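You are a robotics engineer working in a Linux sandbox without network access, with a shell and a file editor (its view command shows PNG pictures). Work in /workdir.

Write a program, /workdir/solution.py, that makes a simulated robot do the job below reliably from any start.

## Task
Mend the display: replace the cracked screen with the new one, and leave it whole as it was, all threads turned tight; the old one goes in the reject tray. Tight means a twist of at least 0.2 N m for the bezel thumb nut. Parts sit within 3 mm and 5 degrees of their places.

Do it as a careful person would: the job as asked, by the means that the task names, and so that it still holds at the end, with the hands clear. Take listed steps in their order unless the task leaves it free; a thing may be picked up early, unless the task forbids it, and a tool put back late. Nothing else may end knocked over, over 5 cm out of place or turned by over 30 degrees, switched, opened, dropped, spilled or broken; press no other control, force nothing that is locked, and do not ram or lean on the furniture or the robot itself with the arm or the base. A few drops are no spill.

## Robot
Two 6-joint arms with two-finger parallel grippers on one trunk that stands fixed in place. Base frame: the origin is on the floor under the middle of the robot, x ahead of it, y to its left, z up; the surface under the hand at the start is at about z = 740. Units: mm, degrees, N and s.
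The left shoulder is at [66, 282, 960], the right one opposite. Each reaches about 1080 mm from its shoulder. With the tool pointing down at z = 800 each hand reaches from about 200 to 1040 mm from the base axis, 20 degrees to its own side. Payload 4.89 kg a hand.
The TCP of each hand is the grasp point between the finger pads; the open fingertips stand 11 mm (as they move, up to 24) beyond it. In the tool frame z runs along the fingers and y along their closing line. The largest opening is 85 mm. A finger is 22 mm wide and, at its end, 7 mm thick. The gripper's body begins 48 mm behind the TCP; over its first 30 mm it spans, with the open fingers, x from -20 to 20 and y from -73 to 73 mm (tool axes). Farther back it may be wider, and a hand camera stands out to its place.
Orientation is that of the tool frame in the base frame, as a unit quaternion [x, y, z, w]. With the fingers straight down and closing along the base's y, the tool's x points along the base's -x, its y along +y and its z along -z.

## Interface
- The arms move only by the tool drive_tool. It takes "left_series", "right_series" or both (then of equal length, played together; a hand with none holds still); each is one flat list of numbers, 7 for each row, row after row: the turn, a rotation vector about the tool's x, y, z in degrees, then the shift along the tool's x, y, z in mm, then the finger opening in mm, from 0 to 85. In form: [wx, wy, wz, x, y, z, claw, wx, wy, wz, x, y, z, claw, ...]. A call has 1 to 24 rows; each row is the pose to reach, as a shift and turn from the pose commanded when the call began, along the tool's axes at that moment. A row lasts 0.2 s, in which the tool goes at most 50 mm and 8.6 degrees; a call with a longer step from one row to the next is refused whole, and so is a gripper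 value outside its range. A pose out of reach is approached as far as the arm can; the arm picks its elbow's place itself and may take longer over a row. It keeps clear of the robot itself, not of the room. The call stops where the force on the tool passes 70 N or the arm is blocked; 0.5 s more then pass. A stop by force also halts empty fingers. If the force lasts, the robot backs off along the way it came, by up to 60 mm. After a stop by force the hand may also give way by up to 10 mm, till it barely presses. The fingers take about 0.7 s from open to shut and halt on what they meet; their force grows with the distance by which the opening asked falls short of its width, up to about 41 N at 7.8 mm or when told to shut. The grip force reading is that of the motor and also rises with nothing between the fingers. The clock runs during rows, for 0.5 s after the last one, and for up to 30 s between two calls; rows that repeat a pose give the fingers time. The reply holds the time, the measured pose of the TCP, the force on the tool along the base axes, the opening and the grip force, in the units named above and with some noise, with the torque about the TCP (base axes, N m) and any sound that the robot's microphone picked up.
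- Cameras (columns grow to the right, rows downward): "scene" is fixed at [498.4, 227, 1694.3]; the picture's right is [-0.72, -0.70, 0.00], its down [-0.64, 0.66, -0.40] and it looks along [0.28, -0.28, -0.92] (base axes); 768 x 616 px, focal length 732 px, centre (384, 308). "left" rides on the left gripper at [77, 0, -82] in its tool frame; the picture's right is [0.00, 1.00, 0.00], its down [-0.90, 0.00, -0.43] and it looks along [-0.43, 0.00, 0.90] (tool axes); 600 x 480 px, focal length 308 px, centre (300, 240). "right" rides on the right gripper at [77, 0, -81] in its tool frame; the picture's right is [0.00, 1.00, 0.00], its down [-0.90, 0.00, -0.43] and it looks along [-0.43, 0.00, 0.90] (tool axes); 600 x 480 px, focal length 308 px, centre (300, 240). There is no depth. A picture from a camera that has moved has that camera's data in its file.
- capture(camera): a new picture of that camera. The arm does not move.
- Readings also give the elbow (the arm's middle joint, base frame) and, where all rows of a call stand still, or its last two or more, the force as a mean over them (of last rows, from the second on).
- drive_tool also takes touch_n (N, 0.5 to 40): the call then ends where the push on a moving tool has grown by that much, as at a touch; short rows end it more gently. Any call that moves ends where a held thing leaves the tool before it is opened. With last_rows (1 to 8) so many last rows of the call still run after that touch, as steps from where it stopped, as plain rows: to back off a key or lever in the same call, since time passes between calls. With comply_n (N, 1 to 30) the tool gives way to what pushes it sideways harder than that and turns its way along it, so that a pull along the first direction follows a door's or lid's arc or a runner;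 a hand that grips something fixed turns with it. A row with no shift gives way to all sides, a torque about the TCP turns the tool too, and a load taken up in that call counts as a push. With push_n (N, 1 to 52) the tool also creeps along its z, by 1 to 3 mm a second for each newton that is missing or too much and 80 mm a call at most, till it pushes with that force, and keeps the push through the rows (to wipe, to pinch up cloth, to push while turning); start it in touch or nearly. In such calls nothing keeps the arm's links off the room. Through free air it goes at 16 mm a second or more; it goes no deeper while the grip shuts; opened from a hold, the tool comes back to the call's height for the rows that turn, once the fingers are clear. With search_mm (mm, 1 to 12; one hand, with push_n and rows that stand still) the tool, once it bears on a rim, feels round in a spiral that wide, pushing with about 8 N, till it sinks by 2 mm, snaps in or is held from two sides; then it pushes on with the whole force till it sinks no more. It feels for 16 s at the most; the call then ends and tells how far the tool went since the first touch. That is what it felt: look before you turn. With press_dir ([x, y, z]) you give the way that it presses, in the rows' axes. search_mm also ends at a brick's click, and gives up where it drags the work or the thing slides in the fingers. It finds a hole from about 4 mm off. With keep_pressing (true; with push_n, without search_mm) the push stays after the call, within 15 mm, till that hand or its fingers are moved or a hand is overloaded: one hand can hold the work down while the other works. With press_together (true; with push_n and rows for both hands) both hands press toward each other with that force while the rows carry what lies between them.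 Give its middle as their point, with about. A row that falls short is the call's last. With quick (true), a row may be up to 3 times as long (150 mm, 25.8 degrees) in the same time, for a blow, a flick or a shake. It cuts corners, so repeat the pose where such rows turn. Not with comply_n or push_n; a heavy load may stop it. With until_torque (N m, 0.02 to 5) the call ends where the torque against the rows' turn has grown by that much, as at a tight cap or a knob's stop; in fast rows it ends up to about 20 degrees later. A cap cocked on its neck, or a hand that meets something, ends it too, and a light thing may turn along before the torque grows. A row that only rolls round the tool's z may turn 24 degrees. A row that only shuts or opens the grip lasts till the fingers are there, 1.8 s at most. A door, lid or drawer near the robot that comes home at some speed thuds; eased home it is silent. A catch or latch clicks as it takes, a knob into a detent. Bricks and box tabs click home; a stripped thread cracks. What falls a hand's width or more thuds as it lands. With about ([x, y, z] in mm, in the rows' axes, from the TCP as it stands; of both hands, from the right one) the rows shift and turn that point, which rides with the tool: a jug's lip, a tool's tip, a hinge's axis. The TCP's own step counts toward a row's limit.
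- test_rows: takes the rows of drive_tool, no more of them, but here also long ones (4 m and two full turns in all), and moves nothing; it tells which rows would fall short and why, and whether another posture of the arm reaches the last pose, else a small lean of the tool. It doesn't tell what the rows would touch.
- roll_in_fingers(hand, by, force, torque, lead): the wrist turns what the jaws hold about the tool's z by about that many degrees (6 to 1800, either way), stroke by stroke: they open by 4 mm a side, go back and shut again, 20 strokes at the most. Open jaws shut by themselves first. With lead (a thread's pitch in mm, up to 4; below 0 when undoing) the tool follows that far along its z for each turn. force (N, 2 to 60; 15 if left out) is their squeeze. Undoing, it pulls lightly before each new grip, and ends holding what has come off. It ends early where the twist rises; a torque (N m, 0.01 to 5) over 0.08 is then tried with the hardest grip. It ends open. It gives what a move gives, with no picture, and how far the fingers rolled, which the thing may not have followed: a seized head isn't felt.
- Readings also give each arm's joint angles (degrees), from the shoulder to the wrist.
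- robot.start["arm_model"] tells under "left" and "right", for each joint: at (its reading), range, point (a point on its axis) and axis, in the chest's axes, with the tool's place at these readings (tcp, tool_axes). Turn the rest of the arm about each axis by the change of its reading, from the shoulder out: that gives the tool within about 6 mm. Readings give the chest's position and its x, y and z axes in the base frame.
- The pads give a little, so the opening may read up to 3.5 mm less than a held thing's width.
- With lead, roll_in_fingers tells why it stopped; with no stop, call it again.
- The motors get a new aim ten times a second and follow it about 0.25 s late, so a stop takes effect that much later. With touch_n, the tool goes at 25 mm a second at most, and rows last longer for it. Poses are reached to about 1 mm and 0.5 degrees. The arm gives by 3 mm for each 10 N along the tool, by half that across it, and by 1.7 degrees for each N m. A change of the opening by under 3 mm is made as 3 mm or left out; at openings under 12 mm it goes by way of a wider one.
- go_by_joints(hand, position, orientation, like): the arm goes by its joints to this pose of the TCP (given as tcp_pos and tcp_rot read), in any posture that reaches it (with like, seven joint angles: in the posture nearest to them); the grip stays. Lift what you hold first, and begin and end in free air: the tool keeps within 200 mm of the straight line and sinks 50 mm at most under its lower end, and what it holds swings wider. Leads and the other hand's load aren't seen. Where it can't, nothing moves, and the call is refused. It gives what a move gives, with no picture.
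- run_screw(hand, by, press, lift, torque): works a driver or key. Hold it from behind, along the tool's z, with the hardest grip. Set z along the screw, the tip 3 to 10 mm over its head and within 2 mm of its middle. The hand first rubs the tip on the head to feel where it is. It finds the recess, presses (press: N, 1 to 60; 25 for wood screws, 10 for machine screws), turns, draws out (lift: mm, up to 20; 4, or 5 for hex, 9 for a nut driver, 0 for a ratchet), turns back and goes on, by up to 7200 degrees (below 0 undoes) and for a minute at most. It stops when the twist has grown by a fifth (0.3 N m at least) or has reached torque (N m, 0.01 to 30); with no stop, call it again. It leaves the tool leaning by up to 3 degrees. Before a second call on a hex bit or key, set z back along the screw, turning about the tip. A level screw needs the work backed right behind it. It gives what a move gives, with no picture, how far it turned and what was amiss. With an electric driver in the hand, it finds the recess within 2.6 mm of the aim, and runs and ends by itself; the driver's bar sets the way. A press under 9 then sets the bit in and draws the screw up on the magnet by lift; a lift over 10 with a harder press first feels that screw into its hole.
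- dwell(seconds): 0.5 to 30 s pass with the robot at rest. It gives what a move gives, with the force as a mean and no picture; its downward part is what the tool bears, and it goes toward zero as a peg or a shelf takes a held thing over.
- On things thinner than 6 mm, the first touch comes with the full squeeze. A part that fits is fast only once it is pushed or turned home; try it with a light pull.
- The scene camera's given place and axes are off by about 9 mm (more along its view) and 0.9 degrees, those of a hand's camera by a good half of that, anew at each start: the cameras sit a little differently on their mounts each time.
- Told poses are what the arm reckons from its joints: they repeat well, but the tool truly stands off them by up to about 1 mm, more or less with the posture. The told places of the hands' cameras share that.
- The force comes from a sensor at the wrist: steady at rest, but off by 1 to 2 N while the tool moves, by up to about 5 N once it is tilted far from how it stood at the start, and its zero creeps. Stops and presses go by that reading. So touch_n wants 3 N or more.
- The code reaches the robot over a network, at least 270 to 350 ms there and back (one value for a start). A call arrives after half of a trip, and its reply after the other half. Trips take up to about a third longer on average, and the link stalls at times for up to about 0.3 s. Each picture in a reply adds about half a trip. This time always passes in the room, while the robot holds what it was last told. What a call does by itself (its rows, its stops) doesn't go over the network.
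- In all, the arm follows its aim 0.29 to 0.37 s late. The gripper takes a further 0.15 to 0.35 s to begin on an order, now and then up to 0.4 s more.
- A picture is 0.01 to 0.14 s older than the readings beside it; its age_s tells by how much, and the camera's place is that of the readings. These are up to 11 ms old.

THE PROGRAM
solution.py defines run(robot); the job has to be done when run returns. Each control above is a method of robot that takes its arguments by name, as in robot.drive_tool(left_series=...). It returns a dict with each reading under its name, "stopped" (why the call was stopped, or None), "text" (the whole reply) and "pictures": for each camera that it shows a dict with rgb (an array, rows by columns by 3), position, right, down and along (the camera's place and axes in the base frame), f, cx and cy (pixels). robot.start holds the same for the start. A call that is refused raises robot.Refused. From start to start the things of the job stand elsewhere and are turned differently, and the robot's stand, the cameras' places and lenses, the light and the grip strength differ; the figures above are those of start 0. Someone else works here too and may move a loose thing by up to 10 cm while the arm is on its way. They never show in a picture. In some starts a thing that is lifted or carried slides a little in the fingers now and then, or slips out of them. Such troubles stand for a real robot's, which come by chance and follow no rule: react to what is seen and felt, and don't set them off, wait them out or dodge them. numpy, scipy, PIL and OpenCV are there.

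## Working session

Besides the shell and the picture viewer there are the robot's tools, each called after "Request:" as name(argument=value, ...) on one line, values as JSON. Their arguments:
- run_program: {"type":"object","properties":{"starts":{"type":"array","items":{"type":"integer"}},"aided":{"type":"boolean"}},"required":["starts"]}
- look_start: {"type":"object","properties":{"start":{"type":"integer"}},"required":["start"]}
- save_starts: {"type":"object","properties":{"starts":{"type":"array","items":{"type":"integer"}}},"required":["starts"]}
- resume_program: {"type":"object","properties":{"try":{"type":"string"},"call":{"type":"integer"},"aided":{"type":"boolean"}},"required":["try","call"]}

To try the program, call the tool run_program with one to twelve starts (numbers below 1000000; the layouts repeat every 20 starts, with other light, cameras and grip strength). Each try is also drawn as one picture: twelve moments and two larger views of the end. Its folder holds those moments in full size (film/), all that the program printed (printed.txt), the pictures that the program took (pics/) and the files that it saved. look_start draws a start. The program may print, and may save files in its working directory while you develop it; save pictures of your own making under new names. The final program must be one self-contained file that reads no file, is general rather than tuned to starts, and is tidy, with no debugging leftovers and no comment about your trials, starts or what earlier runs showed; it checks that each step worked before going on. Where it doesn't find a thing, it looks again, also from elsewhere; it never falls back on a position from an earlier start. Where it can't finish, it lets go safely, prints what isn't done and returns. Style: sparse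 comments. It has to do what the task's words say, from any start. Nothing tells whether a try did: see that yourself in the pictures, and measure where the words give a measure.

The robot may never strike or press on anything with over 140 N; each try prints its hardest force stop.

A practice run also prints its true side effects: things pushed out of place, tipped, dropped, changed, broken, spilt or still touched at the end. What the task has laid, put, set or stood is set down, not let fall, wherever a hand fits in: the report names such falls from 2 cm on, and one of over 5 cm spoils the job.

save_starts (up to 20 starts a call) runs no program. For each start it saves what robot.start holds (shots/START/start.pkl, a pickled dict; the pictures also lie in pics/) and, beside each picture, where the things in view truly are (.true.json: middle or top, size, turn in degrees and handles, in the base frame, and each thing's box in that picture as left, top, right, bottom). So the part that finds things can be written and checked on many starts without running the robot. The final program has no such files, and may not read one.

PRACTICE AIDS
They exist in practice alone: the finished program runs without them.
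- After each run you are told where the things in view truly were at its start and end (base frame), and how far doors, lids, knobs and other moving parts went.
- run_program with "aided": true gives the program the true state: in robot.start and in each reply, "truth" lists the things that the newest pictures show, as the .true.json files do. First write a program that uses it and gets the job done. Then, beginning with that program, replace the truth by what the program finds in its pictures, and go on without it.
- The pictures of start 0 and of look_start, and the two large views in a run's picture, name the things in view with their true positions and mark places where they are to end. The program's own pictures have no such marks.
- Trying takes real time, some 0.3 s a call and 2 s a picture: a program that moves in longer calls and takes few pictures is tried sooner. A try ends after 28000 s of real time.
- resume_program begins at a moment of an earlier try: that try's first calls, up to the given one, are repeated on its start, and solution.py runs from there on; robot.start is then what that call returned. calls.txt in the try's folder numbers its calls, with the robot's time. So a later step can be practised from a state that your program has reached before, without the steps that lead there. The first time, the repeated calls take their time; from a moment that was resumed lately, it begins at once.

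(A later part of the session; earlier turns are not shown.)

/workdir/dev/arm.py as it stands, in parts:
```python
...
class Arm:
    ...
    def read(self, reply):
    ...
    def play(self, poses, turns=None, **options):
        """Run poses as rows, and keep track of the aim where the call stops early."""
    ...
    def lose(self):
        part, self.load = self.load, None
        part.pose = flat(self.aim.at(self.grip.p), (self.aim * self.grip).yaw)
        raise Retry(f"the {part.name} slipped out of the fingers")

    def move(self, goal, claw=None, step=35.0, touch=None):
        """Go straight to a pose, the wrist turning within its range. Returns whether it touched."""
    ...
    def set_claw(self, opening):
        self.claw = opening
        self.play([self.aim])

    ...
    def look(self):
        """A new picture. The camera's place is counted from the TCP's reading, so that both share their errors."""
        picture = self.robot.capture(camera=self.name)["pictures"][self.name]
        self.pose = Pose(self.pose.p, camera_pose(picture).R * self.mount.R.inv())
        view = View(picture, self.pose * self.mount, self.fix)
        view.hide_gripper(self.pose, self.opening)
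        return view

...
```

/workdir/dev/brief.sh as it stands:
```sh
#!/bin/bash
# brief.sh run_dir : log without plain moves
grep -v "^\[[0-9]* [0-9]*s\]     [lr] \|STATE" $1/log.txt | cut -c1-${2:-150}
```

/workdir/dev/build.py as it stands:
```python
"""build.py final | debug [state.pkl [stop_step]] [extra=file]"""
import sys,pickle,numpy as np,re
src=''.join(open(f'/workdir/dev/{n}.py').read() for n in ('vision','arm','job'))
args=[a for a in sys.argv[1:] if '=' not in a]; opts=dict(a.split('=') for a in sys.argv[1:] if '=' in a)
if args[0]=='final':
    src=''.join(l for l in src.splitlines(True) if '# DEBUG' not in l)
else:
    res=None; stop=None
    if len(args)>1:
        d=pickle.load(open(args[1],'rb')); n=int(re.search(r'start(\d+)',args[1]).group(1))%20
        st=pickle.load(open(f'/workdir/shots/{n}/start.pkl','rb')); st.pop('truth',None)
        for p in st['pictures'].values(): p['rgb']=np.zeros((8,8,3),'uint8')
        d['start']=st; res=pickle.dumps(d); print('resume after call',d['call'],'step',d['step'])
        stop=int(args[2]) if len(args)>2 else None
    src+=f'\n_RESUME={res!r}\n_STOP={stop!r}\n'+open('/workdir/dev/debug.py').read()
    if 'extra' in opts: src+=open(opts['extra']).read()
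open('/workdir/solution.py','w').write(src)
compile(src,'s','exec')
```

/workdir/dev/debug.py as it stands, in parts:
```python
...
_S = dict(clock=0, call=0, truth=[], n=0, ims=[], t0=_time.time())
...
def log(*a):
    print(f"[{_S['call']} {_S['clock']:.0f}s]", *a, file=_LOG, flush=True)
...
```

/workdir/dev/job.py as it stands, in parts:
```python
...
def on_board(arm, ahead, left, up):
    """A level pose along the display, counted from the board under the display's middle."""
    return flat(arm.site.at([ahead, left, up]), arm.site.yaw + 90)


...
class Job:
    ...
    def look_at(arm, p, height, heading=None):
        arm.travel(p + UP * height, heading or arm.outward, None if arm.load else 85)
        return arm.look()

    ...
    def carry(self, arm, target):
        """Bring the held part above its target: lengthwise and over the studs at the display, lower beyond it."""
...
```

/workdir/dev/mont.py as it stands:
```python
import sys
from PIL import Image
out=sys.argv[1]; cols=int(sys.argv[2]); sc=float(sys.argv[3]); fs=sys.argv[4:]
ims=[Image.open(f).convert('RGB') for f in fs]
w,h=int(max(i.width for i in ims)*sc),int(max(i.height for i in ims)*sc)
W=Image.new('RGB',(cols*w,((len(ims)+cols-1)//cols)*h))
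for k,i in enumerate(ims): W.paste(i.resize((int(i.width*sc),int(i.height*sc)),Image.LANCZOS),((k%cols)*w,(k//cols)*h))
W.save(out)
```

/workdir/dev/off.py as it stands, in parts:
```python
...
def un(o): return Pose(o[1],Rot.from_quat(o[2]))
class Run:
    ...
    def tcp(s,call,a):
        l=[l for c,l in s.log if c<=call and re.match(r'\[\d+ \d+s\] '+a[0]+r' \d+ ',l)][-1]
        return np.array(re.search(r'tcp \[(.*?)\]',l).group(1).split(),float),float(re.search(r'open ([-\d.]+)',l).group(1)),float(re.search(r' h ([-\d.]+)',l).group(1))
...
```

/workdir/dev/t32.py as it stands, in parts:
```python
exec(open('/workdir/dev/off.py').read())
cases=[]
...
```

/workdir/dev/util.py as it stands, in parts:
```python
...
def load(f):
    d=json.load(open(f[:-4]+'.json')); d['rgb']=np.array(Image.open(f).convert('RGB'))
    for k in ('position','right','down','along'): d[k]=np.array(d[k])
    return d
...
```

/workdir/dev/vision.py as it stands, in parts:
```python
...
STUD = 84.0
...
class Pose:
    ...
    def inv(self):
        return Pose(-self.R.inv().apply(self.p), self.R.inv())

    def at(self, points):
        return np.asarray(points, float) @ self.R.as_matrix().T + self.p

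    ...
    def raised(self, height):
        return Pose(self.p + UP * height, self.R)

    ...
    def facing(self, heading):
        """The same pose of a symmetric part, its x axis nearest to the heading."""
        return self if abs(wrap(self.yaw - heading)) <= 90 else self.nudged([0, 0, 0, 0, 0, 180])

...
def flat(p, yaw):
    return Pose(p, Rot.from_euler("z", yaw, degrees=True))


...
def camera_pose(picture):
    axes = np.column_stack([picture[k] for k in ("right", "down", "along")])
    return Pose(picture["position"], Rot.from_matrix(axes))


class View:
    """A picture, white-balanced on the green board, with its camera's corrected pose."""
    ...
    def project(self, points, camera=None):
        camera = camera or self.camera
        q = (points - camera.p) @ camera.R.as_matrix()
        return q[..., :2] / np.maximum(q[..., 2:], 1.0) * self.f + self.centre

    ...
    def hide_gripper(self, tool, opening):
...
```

```bash
cd /workdir; python dev/mont.py /tmp/m.png 3 0.9 runs/015_start8/fit_0087* runs/015_start8/fit_0091* runs/015_start3/fit_008[5-9]* runs/015_start3/fit_009[0-3]* runs/015_start7/fit_020[4-8]*; dev/brief.sh runs/015_start3 170 | sed -n '/DROP/,+14p'
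```

```text
[83 193s] DROP right nut [ -9. -84.  74.]
[84 195s]   LOST [704.   -8.9 832.7] 30.4 None
[84 195s] RETRY the right nut slipped out of the fingers
[88 202s]   spot nut #9 None  TRUE [666.0, -25.0, 764.0] yaw 174.0 tilt 159 z [750.0, 778.0] near [703.8 -8.7 823.6] yaw 352.23 tilt 0.00
[90 205s]   spot nut #9 None  TRUE [666.0, -25.0, 764.0] yaw 174.0 tilt 159 z [750.0, 778.0] near [703.8 -8.7 770.0] yaw 352.23 tilt 0.00
[92 208s]   spot nut #2 [665.9 -24.8 764.5] yaw 352.23 tilt 0.00 sup 0.75  TRUE [666.0, -25.0, 764.0] yaw 174.0 tilt 159 z [750.0, 778.0] 
[94 211s]   spot nut #9 [665.5 -23.7 762.7] yaw 352.23 tilt 0.00 sup 0.59  TRUE [666.0, -25.0, 764.0] yaw 174.0 tilt 159 z [750.0, 778.0] 
[94 211s]   level nut [665.5 -23.4 760.0] yaw 352.23 tilt 0.00 sup 0.50
[96 217s] RETRY the fingers met something beside the right nut
[99 221s]   spot nut #9 None  TRUE [666.0, -25.0, 764.0] yaw 174.0 tilt 159 z [750.0, 778.0] near [665.5 -23.4 760.0] yaw 352.23 tilt 0.00 sup 0.50
[101 224s]   spot nut #9 [666.3 -23.1 758.8] yaw 352.23 tilt 0.00 sup 0.59  TRUE [666.0, -25.0, 764.0] yaw 174.0 tilt 159 z [750.0, 778.0] 
[103 227s]   spot nut #9 None  TRUE [666.0, -25.0, 764.0] yaw 174.0 tilt 159 z [750.0, 778.0] near [666.3 -23.1 758.8] yaw 352.23 tilt 0.00 sup 0.59
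[105 230s]   spot nut #9 [663.9 -25.0 775.0] yaw 352.23 tilt 0.00 sup 0.68  TRUE [666.0, -25.0, 764.0] yaw 174.0 tilt 159 z [750.0, 778.0] 
[107 233s]   spot nut #9 None  TRUE [666.0, -25.0, 764.0] yaw 174.0 tilt 159 z [750.0, 778.0] near [663.9 -25.0 775.0] yaw 352.23 tilt 0.00 sup 0.68
[109 236s]   spot nut #9 None  TRUE [666.0, -25.0, 764.0] yaw 174.0 tilt 159 z [750.0, 778.0] near [735.5 56.6 770.0] yaw 352.23 tilt 0.00
```

View /tmp/m.png

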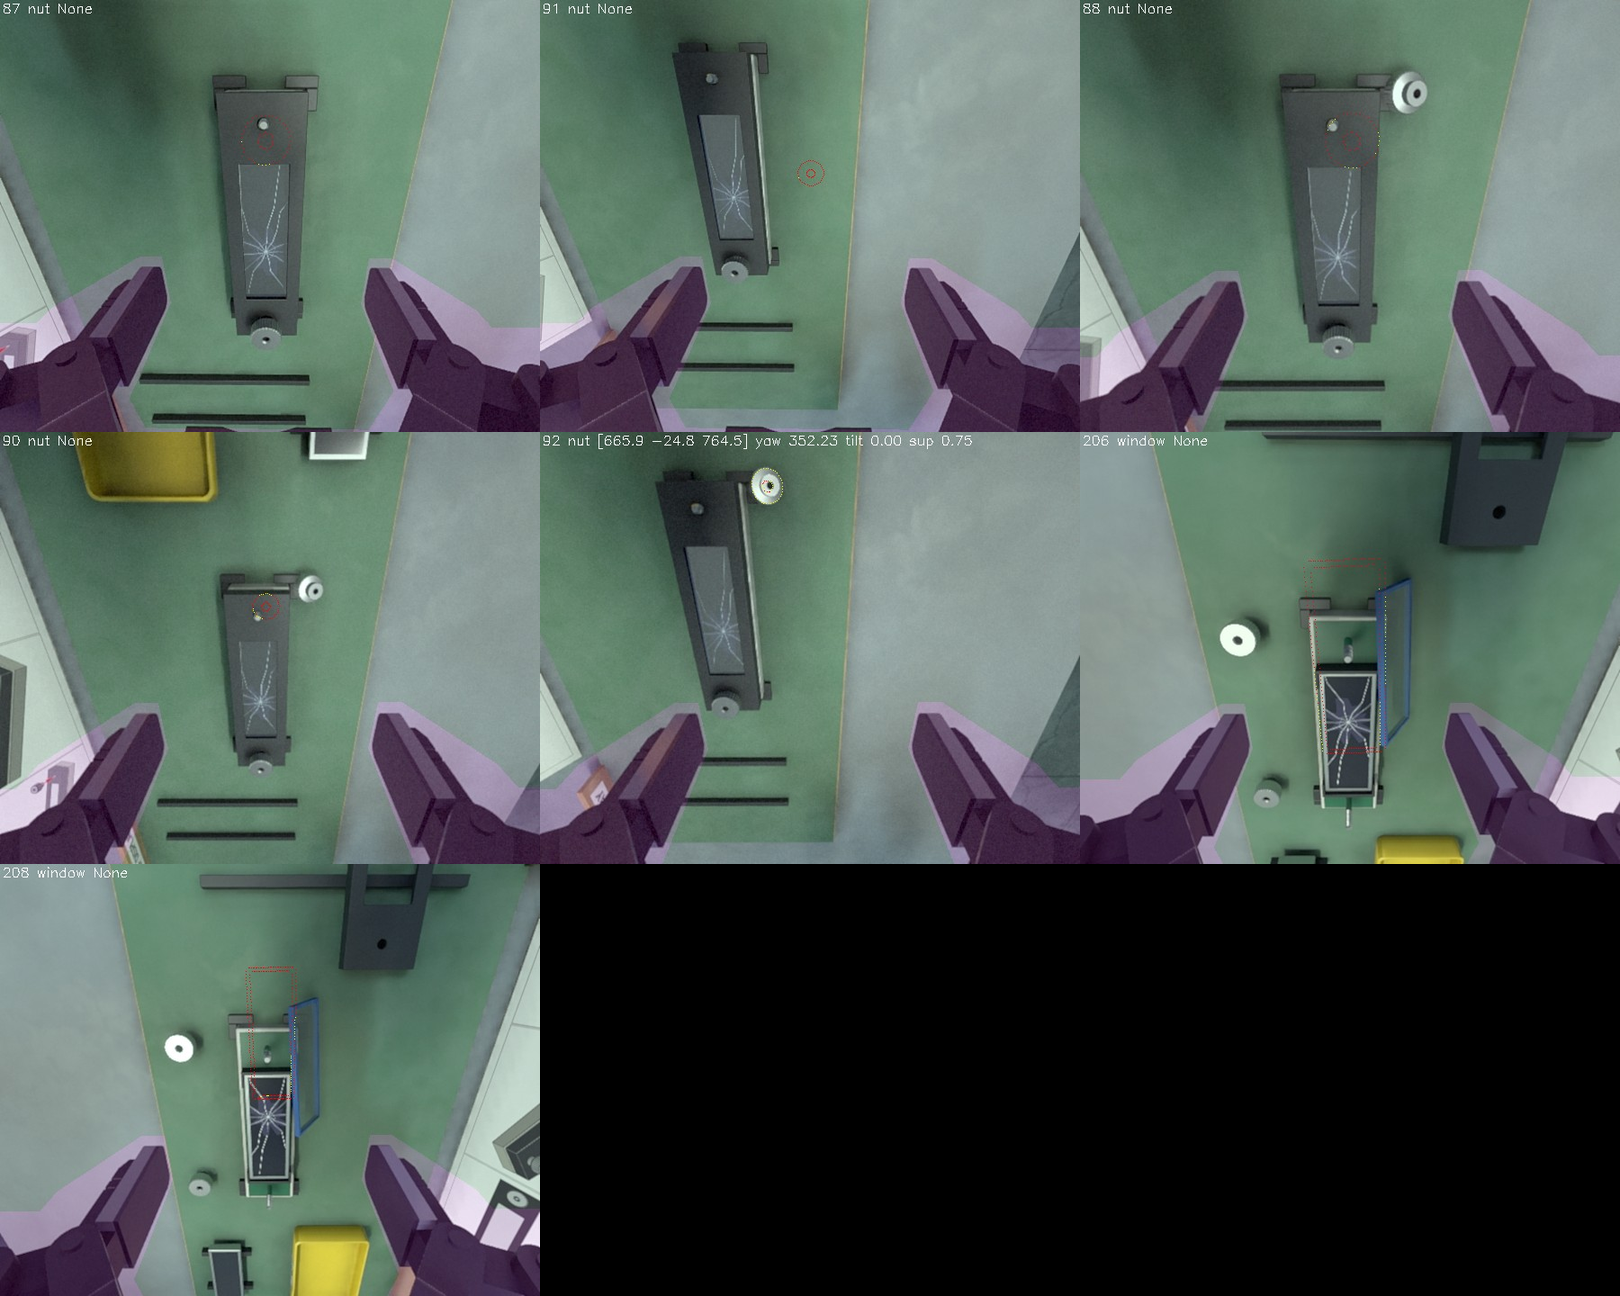

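```bash
cd /workdir; cat dev/util.py; cat > dev/t33.py <<'EOF'
exec(open('/workdir/dev/off.py').read())
ims=[]
for d,P,rng in (('runs/015_start8',(590,-110,763),(86,112)),('runs/015_start3',(666,-25,764),(86,104)),('runs/015_start3',(617,-44,761),(140,165))):
    R=Run(d) if 0 else None
    class R2(Run):
        def view(s,call):
            f=s.pic[call]; a='left' if 'left' in f else 'right'; pic=load(f); m=un(s.st[a]['mount'])
            p,o,_=s.tcp(call,a); tool=Pose(p,camera_pose(pic).R*m.R.inv())
            v=View(pic,tool*m,s.st[a]['fix']); v.hide_gripper(tool,o); return v
    R=R2(d)
    for c in sorted(R.pic):
        if not rng[0]<=c<=rng[1]: continue
        v=R.view(c); u=v.project(np.array([P],float))[0]
        if 30<u[0]<570 and 30<u[1]<450:
            r=int(308*24/np.linalg.norm(v.camera.p-P))
            im=cv2.getRectSubPix(v.rgb,(2*r,2*r),tuple(u)); im=cv2.resize(im,(240,240),interpolation=cv2.INTER_CUBIC)
            im=(255*(im.clip(0,255)/255)**.7).astype('uint8').copy(); cv2.putText(im,f'{d[-1]} {c}',(2,14),0,.5,(255,255,0)); ims.append(im)
while len(ims)%6: ims.append(ims[0]*0)
cv2.imwrite('/tmp/m.png',np.vstack([np.hstack(ims[i:i+6]) for i in range(0,len(ims),6)])[...,::-1])
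EOF
python dev/t33.py; python - <<'EOF'
import pickle
st=pickle.load(open('/workdir/shots/0/start.pkl','rb'))
for k,v in st['arm_model']['left'].items(): print(k,v)
print([t for t in st.get('truth',[]) if 'nut' in t['name']][:1])
import json; print([t for t in json.load(open('/workdir/shots/0/pics/000_scene.true.json')) if 'nut' in str(t)][:1])
EOF
```

```text
import json, numpy as np, cv2
from PIL import Image
def load(f):
    d=json.load(open(f[:-4]+'.json')); d['rgb']=np.array(Image.open(f).convert('RGB'))
    for k in ('position','right','down','along'): d[k]=np.array(d[k])
    return d
def draw(view,pose,k=0,sc=2,crop=True,text=None):
    found,res,good,hit=pose.dbg
    o=sum(len(f[0]) for f in found[:k]); p,n,px,seen,h=found[k]
    im=(255*(np.clip(view.rgb,0,255)/255)**0.7); im=im+(1-view.clear[...,None])*[40,0,40]; im=cv2.resize(im.clip(0,255).astype('uint8'),None,fx=sc,fy=sc,interpolation=cv2.INTER_CUBIC)
    uv=view.project(pose.at(p))
    for i,u in enumerate(uv):
        if seen[i]: cv2.circle(im,tuple(((u+.5)*sc-.5).round().astype(int).tolist()),1 if sc>1 else 0,(255,255,0) if good[o+i] else (255,0,0),-1)
    if crop and seen.any():
        a=((uv[seen].min(0)-15)*sc).clip(0).astype(int); b=((uv[seen].max(0)+15)*sc).astype(int)
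        im=np.ascontiguousarray(im[a[1]:b[1],a[0]:b[0]])
    if text: cv2.putText(im,text,(2,12),0,0.42,(255,255,255))
    return im
def sheet(ims,out,W=1800):
    x=y=h=0; pos=[]
    for i in ims:
        if x+i.shape[1]>W: x=0; y+=h; h=0
        pos.append((x,y)); x+=i.shape[1]+4; h=max(h,i.shape[0]+4)
    S=np.zeros((y+h,max(p[0]+i.shape[1] for p,i in zip(pos,ims)),3),'uint8')
    for (x,y),i in zip(pos,ims): S[y:y+i.shape[0],x:x+i.shape[1]]=i
    Image.fromarray(S).save(out)
def sp(p): return f'[{p.p[0]:.1f} {p.p[1]:.1f} {p.p[2]:.1f}] yaw {p.yaw:.2f} tilt {p.tilt:.2f} sup {getattr(p,"support",0):.2f}'
at [-2.34, 18.23, 0.0, 81.45, 99.76, 89.96, -2.43]
range [[-170.0, 170.0], [-95.0, 112.0], [0.0, 0.0], [2.0, 164.0], [-66.0, 273.0], [-170.0, 170.0], [-175.0, 175.0]]
point [[60.0, 420.0, 0.0], [65.6, 282.1, 0.0], [65.6, 282.1, 0.0], [193.1, 418.4, 403.7], [579.2, 434.2, 337.8], [584.4, 307.3, 337.8], [684.5, 311.3, 237.9]]
axis [[0.0, 0.0, -1.0], [-0.0408, 0.9992, 0.0], [0.0, 0.0, 0.0], [-0.0408, 0.9992, 0.0], [0.0408, -0.9992, 0.0], [0.9992, 0.0408, 0.0014], [-0.0015, 0.0007, 1.0]]
slides [False, False, False, False, False, False, False]
tcp [684.7, 311.2, 95.9]
tool_axes [[-1.0, 0.0016, -0.0015], [0.0016, 1.0, -0.0007], [0.0015, -0.0007, -1.0]]
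[]
[]
```

View /tmp/m.png

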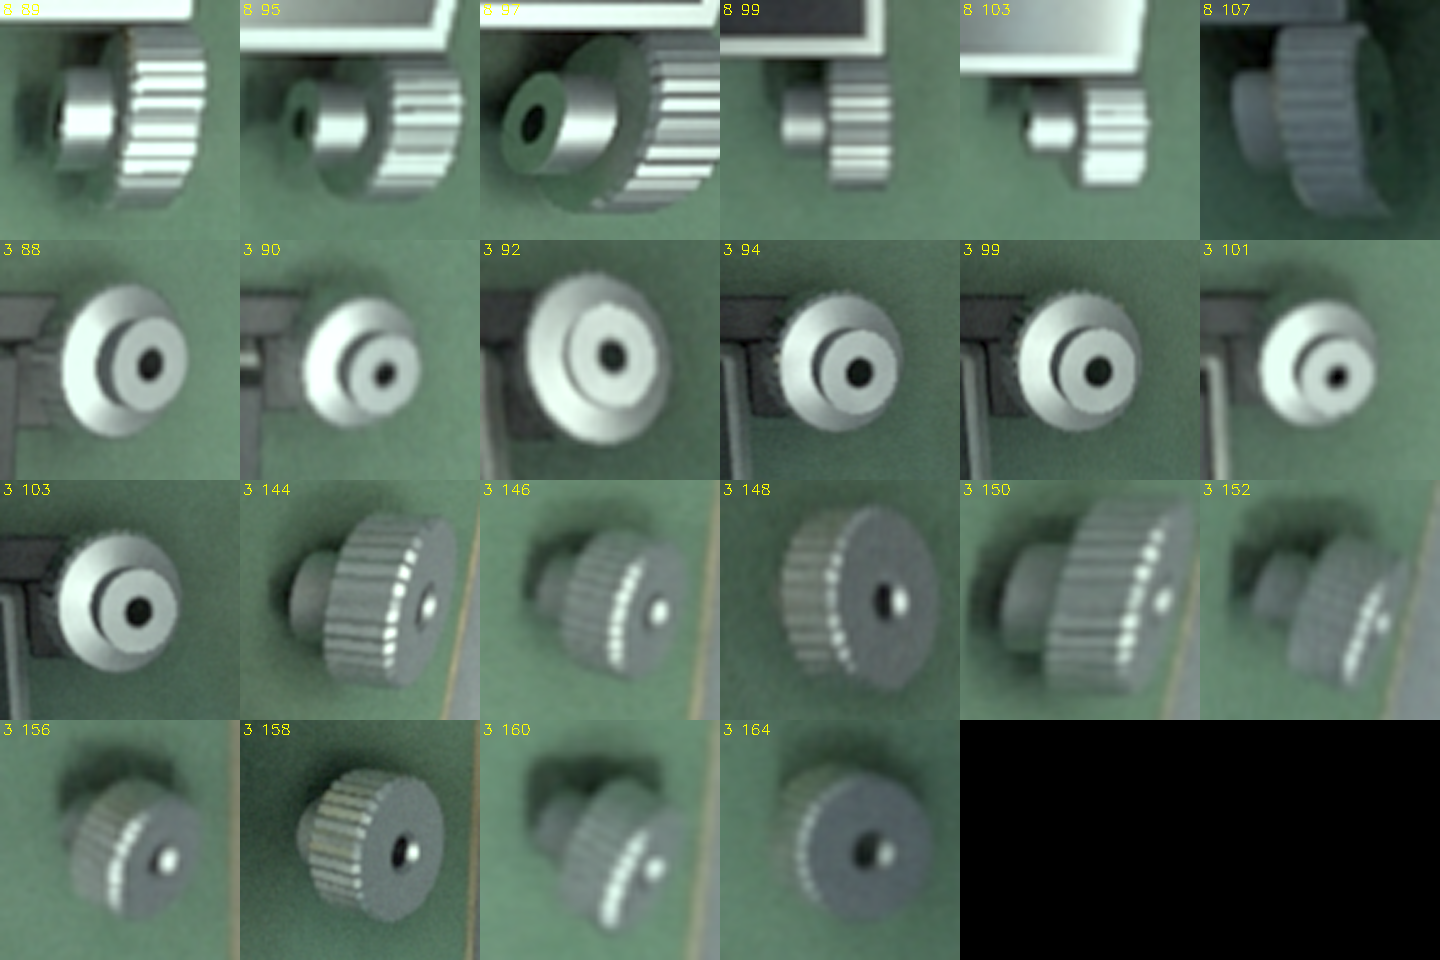

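```bash
cd /workdir; cat > /tmp/x.py <<'EOF'

import random as _rnd
def _drop_nut(s, arm, target):
    rng = _rnd.Random(int(abs(arm.fix.sum()) * 1e6))
    d = rng.uniform(8, 80)
    s.carry(arm, on_board(arm, -d, STUD * arm.side, 20).facing(arm.outward))
    nut = arm.load
    log('DROP', nut.name, round(d))
    arm.claw = 31; arm.play([arm.aim]); arm.claw = 0
    with suppress(Retry): arm.lose()
    arm.set_claw(85)
    arm.move(arm.aim.raised(90)); s.robot.dwell(seconds=3); arm.look()
    def true():
        c = [t for t in _S['truth'] if 'nut' in t['name'] and 'centre' in t and all(np.linalg.norm(np.array(t['centre'][:2]) - n.pose.p[:2]) > 4 for n in s.nuts.values() if n is not nut)]
        return c and c[0]
    t = true()
    if not t: s.robot.capture(camera='scene'); t = true()
    log('NUT', t)
    if not t: return
    p = np.array(t['centre'], float)
    for dx, dy, h, head in ((0, 0, 170, 0), (-70, 80, 170, 0), (70, -60, 170, 0), (0, 0, 0, 0), (10, -8, 0, 90), (-8, 10, 0, 180)):
        head = arm.outward + head * arm.side
        q = p + [dx, dy, 0]
        if h: s.look_at(arm, q, h, head)
        else: s.look_at(arm, flat(q, head).at([-60, 0, 0]), 0, head)
        log('SHOT', 'far' if h else 'near', t['centre'], t.get('tilt'), t.get('foot_top_z'))
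    nut.known = p
    nut.pose = flat(p, 0)
Job.set_down = _drop_nut
_steps = Job.steps
Job.steps = lambda s: _steps(s)[:4] + [('end', s.retire, s.left)]
EOF
python dev/build.py debug extra=/tmp/x.py
```

```text
(no output)
```

Request:
run_program(starts=[0,1,2,5,9,11,12,13,14,16], aided=true)

```text
start 0: the program ran to its end; ended at 382 s after 161 calls; force stops 0; side effects: none; picture: runs/016_start0/film.png
truly, at the start (base frame, mm): new screen middle [703.0, -185.0, 763.0], turned -90.0 degrees; display window middle [763.0, 75.0, 779.0], turned -90.0 degrees; display bezel middle [763.0, 75.0, 777.0], turned -90.0 degrees; bezel thumb nut middle [763.0, 159.0, 796.0], turned -90.0 degrees; bezel thumb nut middle [763.0, -9.0, 796.0], turned -90.0 degrees; cracked screen middle [763.0, 75.0, 772.0], turned -90.0 degrees; reject tray top [843.0, -185.0, 754.0], turned -90.0 degrees; reject tray middle [843.0, -185.0, 763.0], turned -90.0 degrees; display housing middle [763.0, 75.0, 774.0], turned -90.0 degrees; display work board middle [803.0, 75.0, 766.0], turned -90.0 degrees
truly, at the end (base frame, mm): new screen middle [703.0, -185.0, 763.0], turned -90.0 degrees; display window middle [764.0, 74.0, 779.0], turned -90.0 degrees; display bezel middle [764.0, 75.0, 777.0], turned -90.0 degrees; bezel thumb nut middle [747.0, 158.0, 796.0], turned 171.0 degrees; bezel thumb nut middle [696.0, -9.0, 760.0], turned -42.0 degrees; cracked screen middle [763.0, 74.0, 772.0], turned -90.0 degrees; reject tray top [843.0, -185.0, 754.0], turned -90.0 degrees; reject tray middle [843.0, -185.0, 763.0], turned -90.0 degrees; display housing middle [764.0, 74.0, 774.0], turned -90.0 degrees; display work board middle [803.0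, 75.0, 766.0], turned -90.0 degrees
The display is mended.
sim 382.0 real 672 calls 161

start 1: the program ran to its end; ended at 360 s after 161 calls; force stops 0; side effects: none; picture: runs/016_start1/film.png
truly, at the start (base frame, mm): new screen middle [753.0, -285.0, 763.0], turned -90.0 degrees; display window middle [813.0, -25.0, 779.0], turned -90.0 degrees; display bezel middle [813.0, -25.0, 777.0], turned -90.0 degrees; bezel thumb nut middle [813.0, 59.0, 796.0], turned -90.0 degrees; bezel thumb nut middle [813.0, -109.0, 796.0], turned -90.0 degrees; cracked screen middle [813.0, -25.0, 772.0], turned -90.0 degrees; reject tray top [852.0, -270.0, 754.0], turned 97.0 degrees; reject tray middle [852.0, -270.0, 763.0], turned 97.0 degrees; display housing middle [813.0, -25.0, 774.0], turned -90.0 degrees; display work board middle [853.0, -25.0, 766.0], turned -90.0 degrees
truly, at the end (base frame, mm): new screen middle [753.0, -285.0, 763.0], turned -90.0 degrees; display window middle [813.0, -24.0, 779.0], turned -89.0 degrees; display bezel middle [813.0, -24.0, 777.0], turned -89.0 degrees; bezel thumb nut middle [738.0, 58.0, 760.0], turned -176.0 degrees; bezel thumb nut middle [733.0, -110.0, 761.0], turned -32.0 degrees; cracked screen middle [813.0, -24.0, 772.0], turned -89.0 degrees; reject tray top [852.0, -270.0, 754.0], turned 97.0 degrees; reject tray middle [852.0, -270.0, 763.0], turned 97.0 degrees; display housing middle [813.0, -24.0, 774.0], turned -89.0 degrees; display work board middle [853.0, -25.0, 766.0], turned -90.0 degrees
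The display is mended.
sim 359.4 real 609 calls 161

start 2: the program ran to its end; ended at 372 s after 162 calls; force stops 0; side effects: none; picture: runs/016_start2/film.png
truly, at the start (base frame, mm): new screen middle [603.0, -185.0, 763.0], turned -90.0 degrees; display window middle [663.0, 75.0, 779.0], turned -90.0 degrees; display bezel middle [663.0, 75.0, 777.0], turned -90.0 degrees; bezel thumb nut middle [663.0, 159.0, 796.0], turned -90.0 degrees; bezel thumb nut middle [663.0, -9.0, 796.0], turned -90.0 degrees; cracked screen middle [663.0, 75.0, 772.0], turned -90.0 degrees; reject tray top [743.0, -185.0, 754.0], turned -90.0 degrees; display housing middle [663.0, 75.0, 774.0], turned -90.0 degrees; display work board middle [703.0, 75.0, 766.0], turned -90.0 degrees; reject tray middle [743.0, -185.0, 763.0], turned -90.0 degrees
truly, at the end (base frame, mm): new screen middle [603.0, -185.0, 763.0], turned -90.0 degrees; display window middle [663.0, 74.0, 779.0], turned -90.0 degrees; display bezel middle [663.0, 75.0, 777.0], turned -91.0 degrees; bezel thumb nut middle [587.0, 163.0, 760.0], turned -3.0 degrees; bezel thumb nut middle [611.0, -9.0, 760.0], turned -57.0 degrees; cracked screen middle [663.0, 74.0, 772.0], turned -90.0 degrees; reject tray top [743.0, -185.0, 754.0], turned -90.0 degrees; reject tray middle [743.0, -185.0, 763.0], turned -90.0 degrees; display housing middle [663.0, 75.0, 774.0], turned -90.0 degrees; display work board middle [703.0, 75.0, 766.0], turned -90.0 degrees
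The display is mended.
sim 371.5 real 653 calls 162

start 5: the program ran to its end; ended at 370 s after 162 calls; force stops 0; side effects: none; picture: runs/016_start5/film.png
truly, at the start (base frame, mm): new screen middle [703.0, -185.0, 763.0], turned -90.0 degrees; display window middle [763.0, 75.0, 779.0], turned -90.0 degrees; display bezel middle [763.0, 75.0, 777.0], turned -90.0 degrees; bezel thumb nut middle [763.0, 159.0, 796.0], turned -90.0 degrees; bezel thumb nut middle [763.0, -9.0, 796.0], turned -90.0 degrees; cracked screen middle [763.0, 75.0, 772.0], turned -90.0 degrees; reject tray top [843.0, -185.0, 754.0], turned -90.0 degrees; reject tray middle [843.0, -185.0, 763.0], turned -90.0 degrees; display housing middle [763.0, 75.0, 774.0], turned -90.0 degrees; display work board middle [803.0, 75.0, 766.0], turned -90.0 degrees
truly, at the end (base frame, mm): new screen middle [703.0, -185.0, 763.0], turned -90.0 degrees; display window middle [763.0, 75.0, 779.0], turned -89.0 degrees; display bezel middle [763.0, 75.0, 777.0], turned -89.0 degrees; bezel thumb nut middle [742.0, 156.0, 797.0], turned 158.0 degrees; bezel thumb nut middle [692.0, 19.0, 760.0], turned 146.0 degrees; cracked screen middle [763.0, 75.0, 772.0], turned -89.0 degrees; reject tray top [843.0, -185.0, 754.0], turned -90.0 degrees; reject tray middle [843.0, -185.0, 763.0], turned -90.0 degrees; display housing middle [763.0, 76.0, 774.0], turned -89.0 degrees; display work board middle [803.0, 75.0, 766.0], turned -90.0 degrees
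The display is mended.
sim 369.9 real 635 calls 162

start 9: the program ran to its end; ended at 372 s after 162 calls; force stops 0; side effects: none; picture: runs/016_start9/film.png
truly, at the start (base frame, mm): new screen middle [753.0, -185.0, 763.0], turned -90.0 degrees; display window middle [813.0, 75.0, 779.0], turned -90.0 degrees; display bezel middle [813.0, 75.0, 777.0], turned -90.0 degrees; bezel thumb nut middle [813.0, 159.0, 796.0], turned -90.0 degrees; bezel thumb nut middle [813.0, -9.0, 796.0], turned -90.0 degrees; cracked screen middle [813.0, 75.0, 772.0], turned -90.0 degrees; reject tray top [866.0, -162.0, 754.0], turned -103.0 degrees; reject tray middle [866.0, -162.0, 763.0], turned -103.0 degrees; display housing middle [813.0, 75.0, 774.0], turned -90.0 degrees; display work board middle [853.0, 75.0, 766.0], turned -90.0 degrees
truly, at the end (base frame, mm): new screen middle [753.0, -185.0, 763.0], turned -90.0 degrees; display window middle [814.0, 75.0, 779.0], turned -89.0 degrees; display bezel middle [814.0, 75.0, 777.0], turned -89.0 degrees; bezel thumb nut middle [760.0, 159.0, 760.0], turned 171.0 degrees; bezel thumb nut middle [724.0, -5.0, 760.0], turned -139.0 degrees; cracked screen middle [813.0, 75.0, 772.0], turned -90.0 degrees; reject tray top [866.0, -162.0, 754.0], turned -103.0 degrees; reject tray middle [866.0, -162.0, 763.0], turned -103.0 degrees; display housing middle [813.0, 75.0, 774.0], turned -90.0 degrees; display work board middle [853.0, 75.0, 766.0], turned -90.0 degrees
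The display is mended.
sim 371.7 real 615 calls 162

start 11: the program ran to its end; ended at 348 s after 161 calls; force stops 0; side effects: none; picture: runs/016_start11/film.png
truly, at the start (base frame, mm): new screen middle [703.0, -185.0, 763.0], turned -90.0 degrees; display window middle [763.0, 75.0, 779.0], turned -90.0 degrees; display bezel middle [763.0, 75.0, 777.0], turned -90.0 degrees; bezel thumb nut middle [763.0, 159.0, 796.0], turned -90.0 degrees; bezel thumb nut middle [763.0, -9.0, 796.0], turned -90.0 degrees; cracked screen middle [763.0, 75.0, 772.0], turned -90.0 degrees; reject tray top [843.0, -185.0, 754.0], turned -90.0 degrees; reject tray middle [843.0, -185.0, 763.0], turned -90.0 degrees; display housing middle [763.0, 75.0, 774.0], turned -90.0 degrees; display work board middle [803.0, 75.0, 766.0], turned -90.0 degrees
truly, at the end (base frame, mm): new screen middle [703.0, -185.0, 763.0], turned -90.0 degrees; display window middle [763.0, 75.0, 779.0], turned -89.0 degrees; display bezel middle [763.0, 75.0, 777.0], turned -89.0 degrees; bezel thumb nut middle [711.0, 162.0, 761.0], turned 164.0 degrees; bezel thumb nut middle [701.0, -9.0, 760.0], turned -138.0 degrees; cracked screen middle [763.0, 75.0, 772.0], turned -89.0 degrees; reject tray top [843.0, -185.0, 754.0], turned -90.0 degrees; reject tray middle [843.0, -185.0, 763.0], turned -90.0 degrees; display housing middle [763.0, 75.0, 774.0], turned -89.0 degrees; display work board middle [803.0, 75.0, 766.0], turned -90.0 degrees
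The display is mended.
sim 347.8 real 584 calls 161

start 12: the program ran to its end; ended at 363 s after 161 calls; force stops 0; side effects: none; picture: runs/016_start12/film.png
truly, at the start (base frame, mm): new screen middle [603.0, -185.0, 763.0], turned -90.0 degrees; display window middle [663.0, 75.0, 779.0], turned -90.0 degrees; display bezel middle [663.0, 75.0, 777.0], turned -90.0 degrees; bezel thumb nut middle [663.0, 159.0, 796.0], turned -90.0 degrees; bezel thumb nut middle [663.0, -9.0, 796.0], turned -90.0 degrees; cracked screen middle [663.0, 75.0, 772.0], turned -90.0 degrees; reject tray top [743.0, -185.0, 754.0], turned -90.0 degrees; display housing middle [663.0, 75.0, 774.0], turned -90.0 degrees; display work board middle [703.0, 75.0, 766.0], turned -90.0 degrees; reject tray middle [743.0, -185.0, 763.0], turned -90.0 degrees
truly, at the end (base frame, mm): new screen middle [603.0, -185.0, 763.0], turned -90.0 degrees; display window middle [663.0, 76.0, 779.0], turned -89.0 degrees; display bezel middle [663.0, 76.0, 777.0], turned -89.0 degrees; bezel thumb nut middle [616.0, 159.0, 760.0], turned 176.0 degrees; bezel thumb nut middle [619.0, -9.0, 760.0], turned -55.0 degrees; cracked screen middle [663.0, 75.0, 772.0], turned -90.0 degrees; reject tray top [743.0, -185.0, 754.0], turned -90.0 degrees; reject tray middle [743.0, -185.0, 763.0], turned -90.0 degrees; display housing middle [663.0, 75.0, 774.0], turned -90.0 degrees; display work board middle [703.0, 75.0, 766.0], turned -90.0 degrees
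The display is mended.
sim 363.1 real 659 calls 161

start 13: the program ran to its end; ended at 367 s after 161 calls; force stops 0; side effects: none; picture: runs/016_start13/film.png
truly, at the start (base frame, mm): new screen middle [703.0, -185.0, 763.0], turned -90.0 degrees; display window middle [763.0, 75.0, 779.0], turned -90.0 degrees; display bezel middle [763.0, 75.0, 777.0], turned -90.0 degrees; bezel thumb nut middle [763.0, 159.0, 796.0], turned -90.0 degrees; bezel thumb nut middle [763.0, -9.0, 796.0], turned -90.0 degrees; cracked screen middle [763.0, 75.0, 772.0], turned -90.0 degrees; reject tray top [843.0, -185.0, 754.0], turned -90.0 degrees; reject tray middle [843.0, -185.0, 763.0], turned -90.0 degrees; display housing middle [763.0, 75.0, 774.0], turned -90.0 degrees; display work board middle [803.0, 75.0, 766.0], turned -90.0 degrees
truly, at the end (base frame, mm): new screen middle [703.0, -185.0, 763.0], turned -90.0 degrees; display window middle [763.0, 75.0, 779.0], turned -90.0 degrees; display bezel middle [763.0, 76.0, 777.0], turned -90.0 degrees; bezel thumb nut middle [713.0, 159.0, 760.0], turned 18.0 degrees; bezel thumb nut middle [700.0, -9.0, 760.0], turned -49.0 degrees; cracked screen middle [763.0, 75.0, 772.0], turned -90.0 degrees; reject tray top [843.0, -185.0, 754.0], turned -90.0 degrees; reject tray middle [843.0, -185.0, 763.0], turned -90.0 degrees; display housing middle [763.0, 75.0, 774.0], turned -90.0 degrees; display work board middle [803.0, 75.0, 766.0], turned -90.0 degrees
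The display is mended.
sim 366.6 real 634 calls 161

start 14: the program ran to its end; ended at 367 s after 162 calls; force stops 0; side effects: none; picture: runs/016_start14/film.png
truly, at the start (base frame, mm): new screen middle [803.0, -235.0, 763.0], turned -90.0 degrees; display window middle [863.0, 25.0, 779.0], turned -90.0 degrees; display bezel middle [863.0, 25.0, 777.0], turned -90.0 degrees; bezel thumb nut middle [863.0, 109.0, 796.0], turned -90.0 degrees; bezel thumb nut middle [863.0, -59.0, 796.0], turned -90.0 degrees; cracked screen middle [863.0, 25.0, 772.0], turned -90.0 degrees; reject tray top [943.0, -235.0, 754.0], turned -90.0 degrees; display housing middle [863.0, 25.0, 774.0], turned -90.0 degrees; reject tray middle [943.0, -235.0, 763.0], turned -90.0 degrees
truly, at the end (base frame, mm): new screen middle [803.0, -235.0, 763.0], turned -90.0 degrees; display window middle [864.0, 25.0, 779.0], turned -90.0 degrees; display bezel middle [864.0, 26.0, 777.0], turned -89.0 degrees; bezel thumb nut middle [786.0, 108.0, 760.0], turned 168.0 degrees; bezel thumb nut middle [789.0, -62.0, 760.0], turned -167.0 degrees; cracked screen middle [863.0, 26.0, 772.0], turned -90.0 degrees; reject tray top [943.0, -235.0, 754.0], turned -90.0 degrees; reject tray middle [943.0, -235.0, 763.0], turned -90.0 degrees; display housing middle [863.0, 25.0, 774.0], turned -90.0 degrees; display work board middle [903.0, 25.0, 766.0], turned -90.0 degrees
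The display is mended.
sim 366.6 real 616 calls 162

start 16: the program ran to its end; ended at 361 s after 161 calls; force stops 0; side effects: none; picture: runs/016_start16/film.png
truly, at the start (base frame, mm): new screen middle [703.0, -235.0, 763.0], turned -90.0 degrees; display window middle [763.0, 25.0, 779.0], turned -90.0 degrees; display bezel middle [763.0, 25.0, 777.0], turned -90.0 degrees; bezel thumb nut middle [763.0, 109.0, 796.0], turned -90.0 degrees; bezel thumb nut middle [763.0, -59.0, 796.0], turned -90.0 degrees; cracked screen middle [763.0, 25.0, 772.0], turned -90.0 degrees; reject tray top [843.0, -235.0, 754.0], turned -90.0 degrees; reject tray middle [843.0, -235.0, 763.0], turned -90.0 degrees; display housing middle [763.0, 25.0, 774.0], turned -90.0 degrees
truly, at the end (base frame, mm): new screen middle [703.0, -235.0, 763.0], turned -90.0 degrees; display window middle [763.0, 26.0, 779.0], turned -89.0 degrees; display bezel middle [763.0, 26.0, 777.0], turned -89.0 degrees; bezel thumb nut middle [701.0, 108.0, 760.0], turned 4.0 degrees; bezel thumb nut middle [687.0, -50.0, 763.0], turned 82.0 degrees; cracked screen middle [763.0, 26.0, 772.0], turned -90.0 degrees; reject tray top [843.0, -235.0, 754.0], turned -90.0 degrees; reject tray middle [843.0, -235.0, 763.0], turned -90.0 degrees; display housing middle [763.0, 26.0, 774.0], turned -89.0 degrees; display work board middle [803.0, 25.0, 766.0], turned -90.0 degrees
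The display is mended.
sim 360.6 real 568 calls 161
```

```bash
cd /workdir; for d in runs/016_*; do grep -E "DROP|SHOT" $d/log.txt | awk '/DROP/{printf "%s %s d=%s ", "'${d#runs/016_}'", $4, $6; n=1; next} n{print $5,$6,$7,"tilt",$8,$9,$10; n=0}'; done; grep NUT runs/016_start16/log.txt
```

```text
start0 right d=68 [696.0, -9.0, 760.0] tilt 0 [750.0, 770.0]
start0 left d=16 [747.0, 158.0, 796.0] tilt 0 [786.0, 806.0]
start1 right d=73 [733.0, -110.0, 761.0] tilt 51 [742.0, 781.0]
start1 left d=76 [738.0, 58.0, 760.0] tilt 0 [750.0, 770.0]
start11 right d=29 [701.0, -9.0, 760.0] tilt 180 [750.0, 770.0]
start11 left d=64 [711.0, 162.0, 761.0] tilt 51 [742.0, 781.0]
start12 right d=43 [619.0, -9.0, 760.0] tilt 0 [750.0, 770.0]
start12 left d=47 [616.0, 159.0, 760.0] tilt 0 [750.0, 770.0]
start13 right d=63 [700.0, -9.0, 760.0] tilt 0 [750.0, 770.0]
start13 left d=15 [713.0, 159.0, 760.0] tilt 180 [750.0, 770.0]
start14 right d=34 [789.0, -62.0, 760.0] tilt 180 [750.0, 770.0]
start14 left d=77 [786.0, 108.0, 760.0] tilt 0 [750.0, 770.0]
start16 right d=57 [687.0, -50.0, 763.0] tilt 90 [749.0, 777.0]
start16 left d=28 [701.0, 108.0, 760.0] tilt 180 [750.0, 770.0]
start2 right d=53 [611.0, -9.0, 760.0] tilt 0 [750.0, 770.0]
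start2 left d=28 [587.0, 163.0, 760.0] tilt 180 [750.0, 770.0]
start5 right d=39 [692.0, 19.0, 760.0] tilt 180 [750.0, 770.0]
start5 left d=14 [742.0, 156.0, 797.0] tilt 51 [778.0, 817.0]
start9 right d=40 [724.0, -5.0, 760.0] tilt 180 [750.0, 770.0]
start9 left d=53 [760.0, 159.0, 760.0] tilt 0 [750.0, 770.0]
[88 200s] NUT {'name': 'bezel thumb nut', 'centre': [687.0, -50.0, 763.0], 'size': [26.0, 26.0, 20.0], 'yaw': 82.0, 'tilt': 90, 'foot_top_z': [749.0, 777.0]}
[147 336s] NUT {'name': 'bezel thumb nut', 'centre': [701.0, 108.0, 760.0], 'size': [26.0, 26.0, 20.0], 'yaw': 4.0, 'tilt': 180, 'foot_top_z': [750.0, 770.0]}
```

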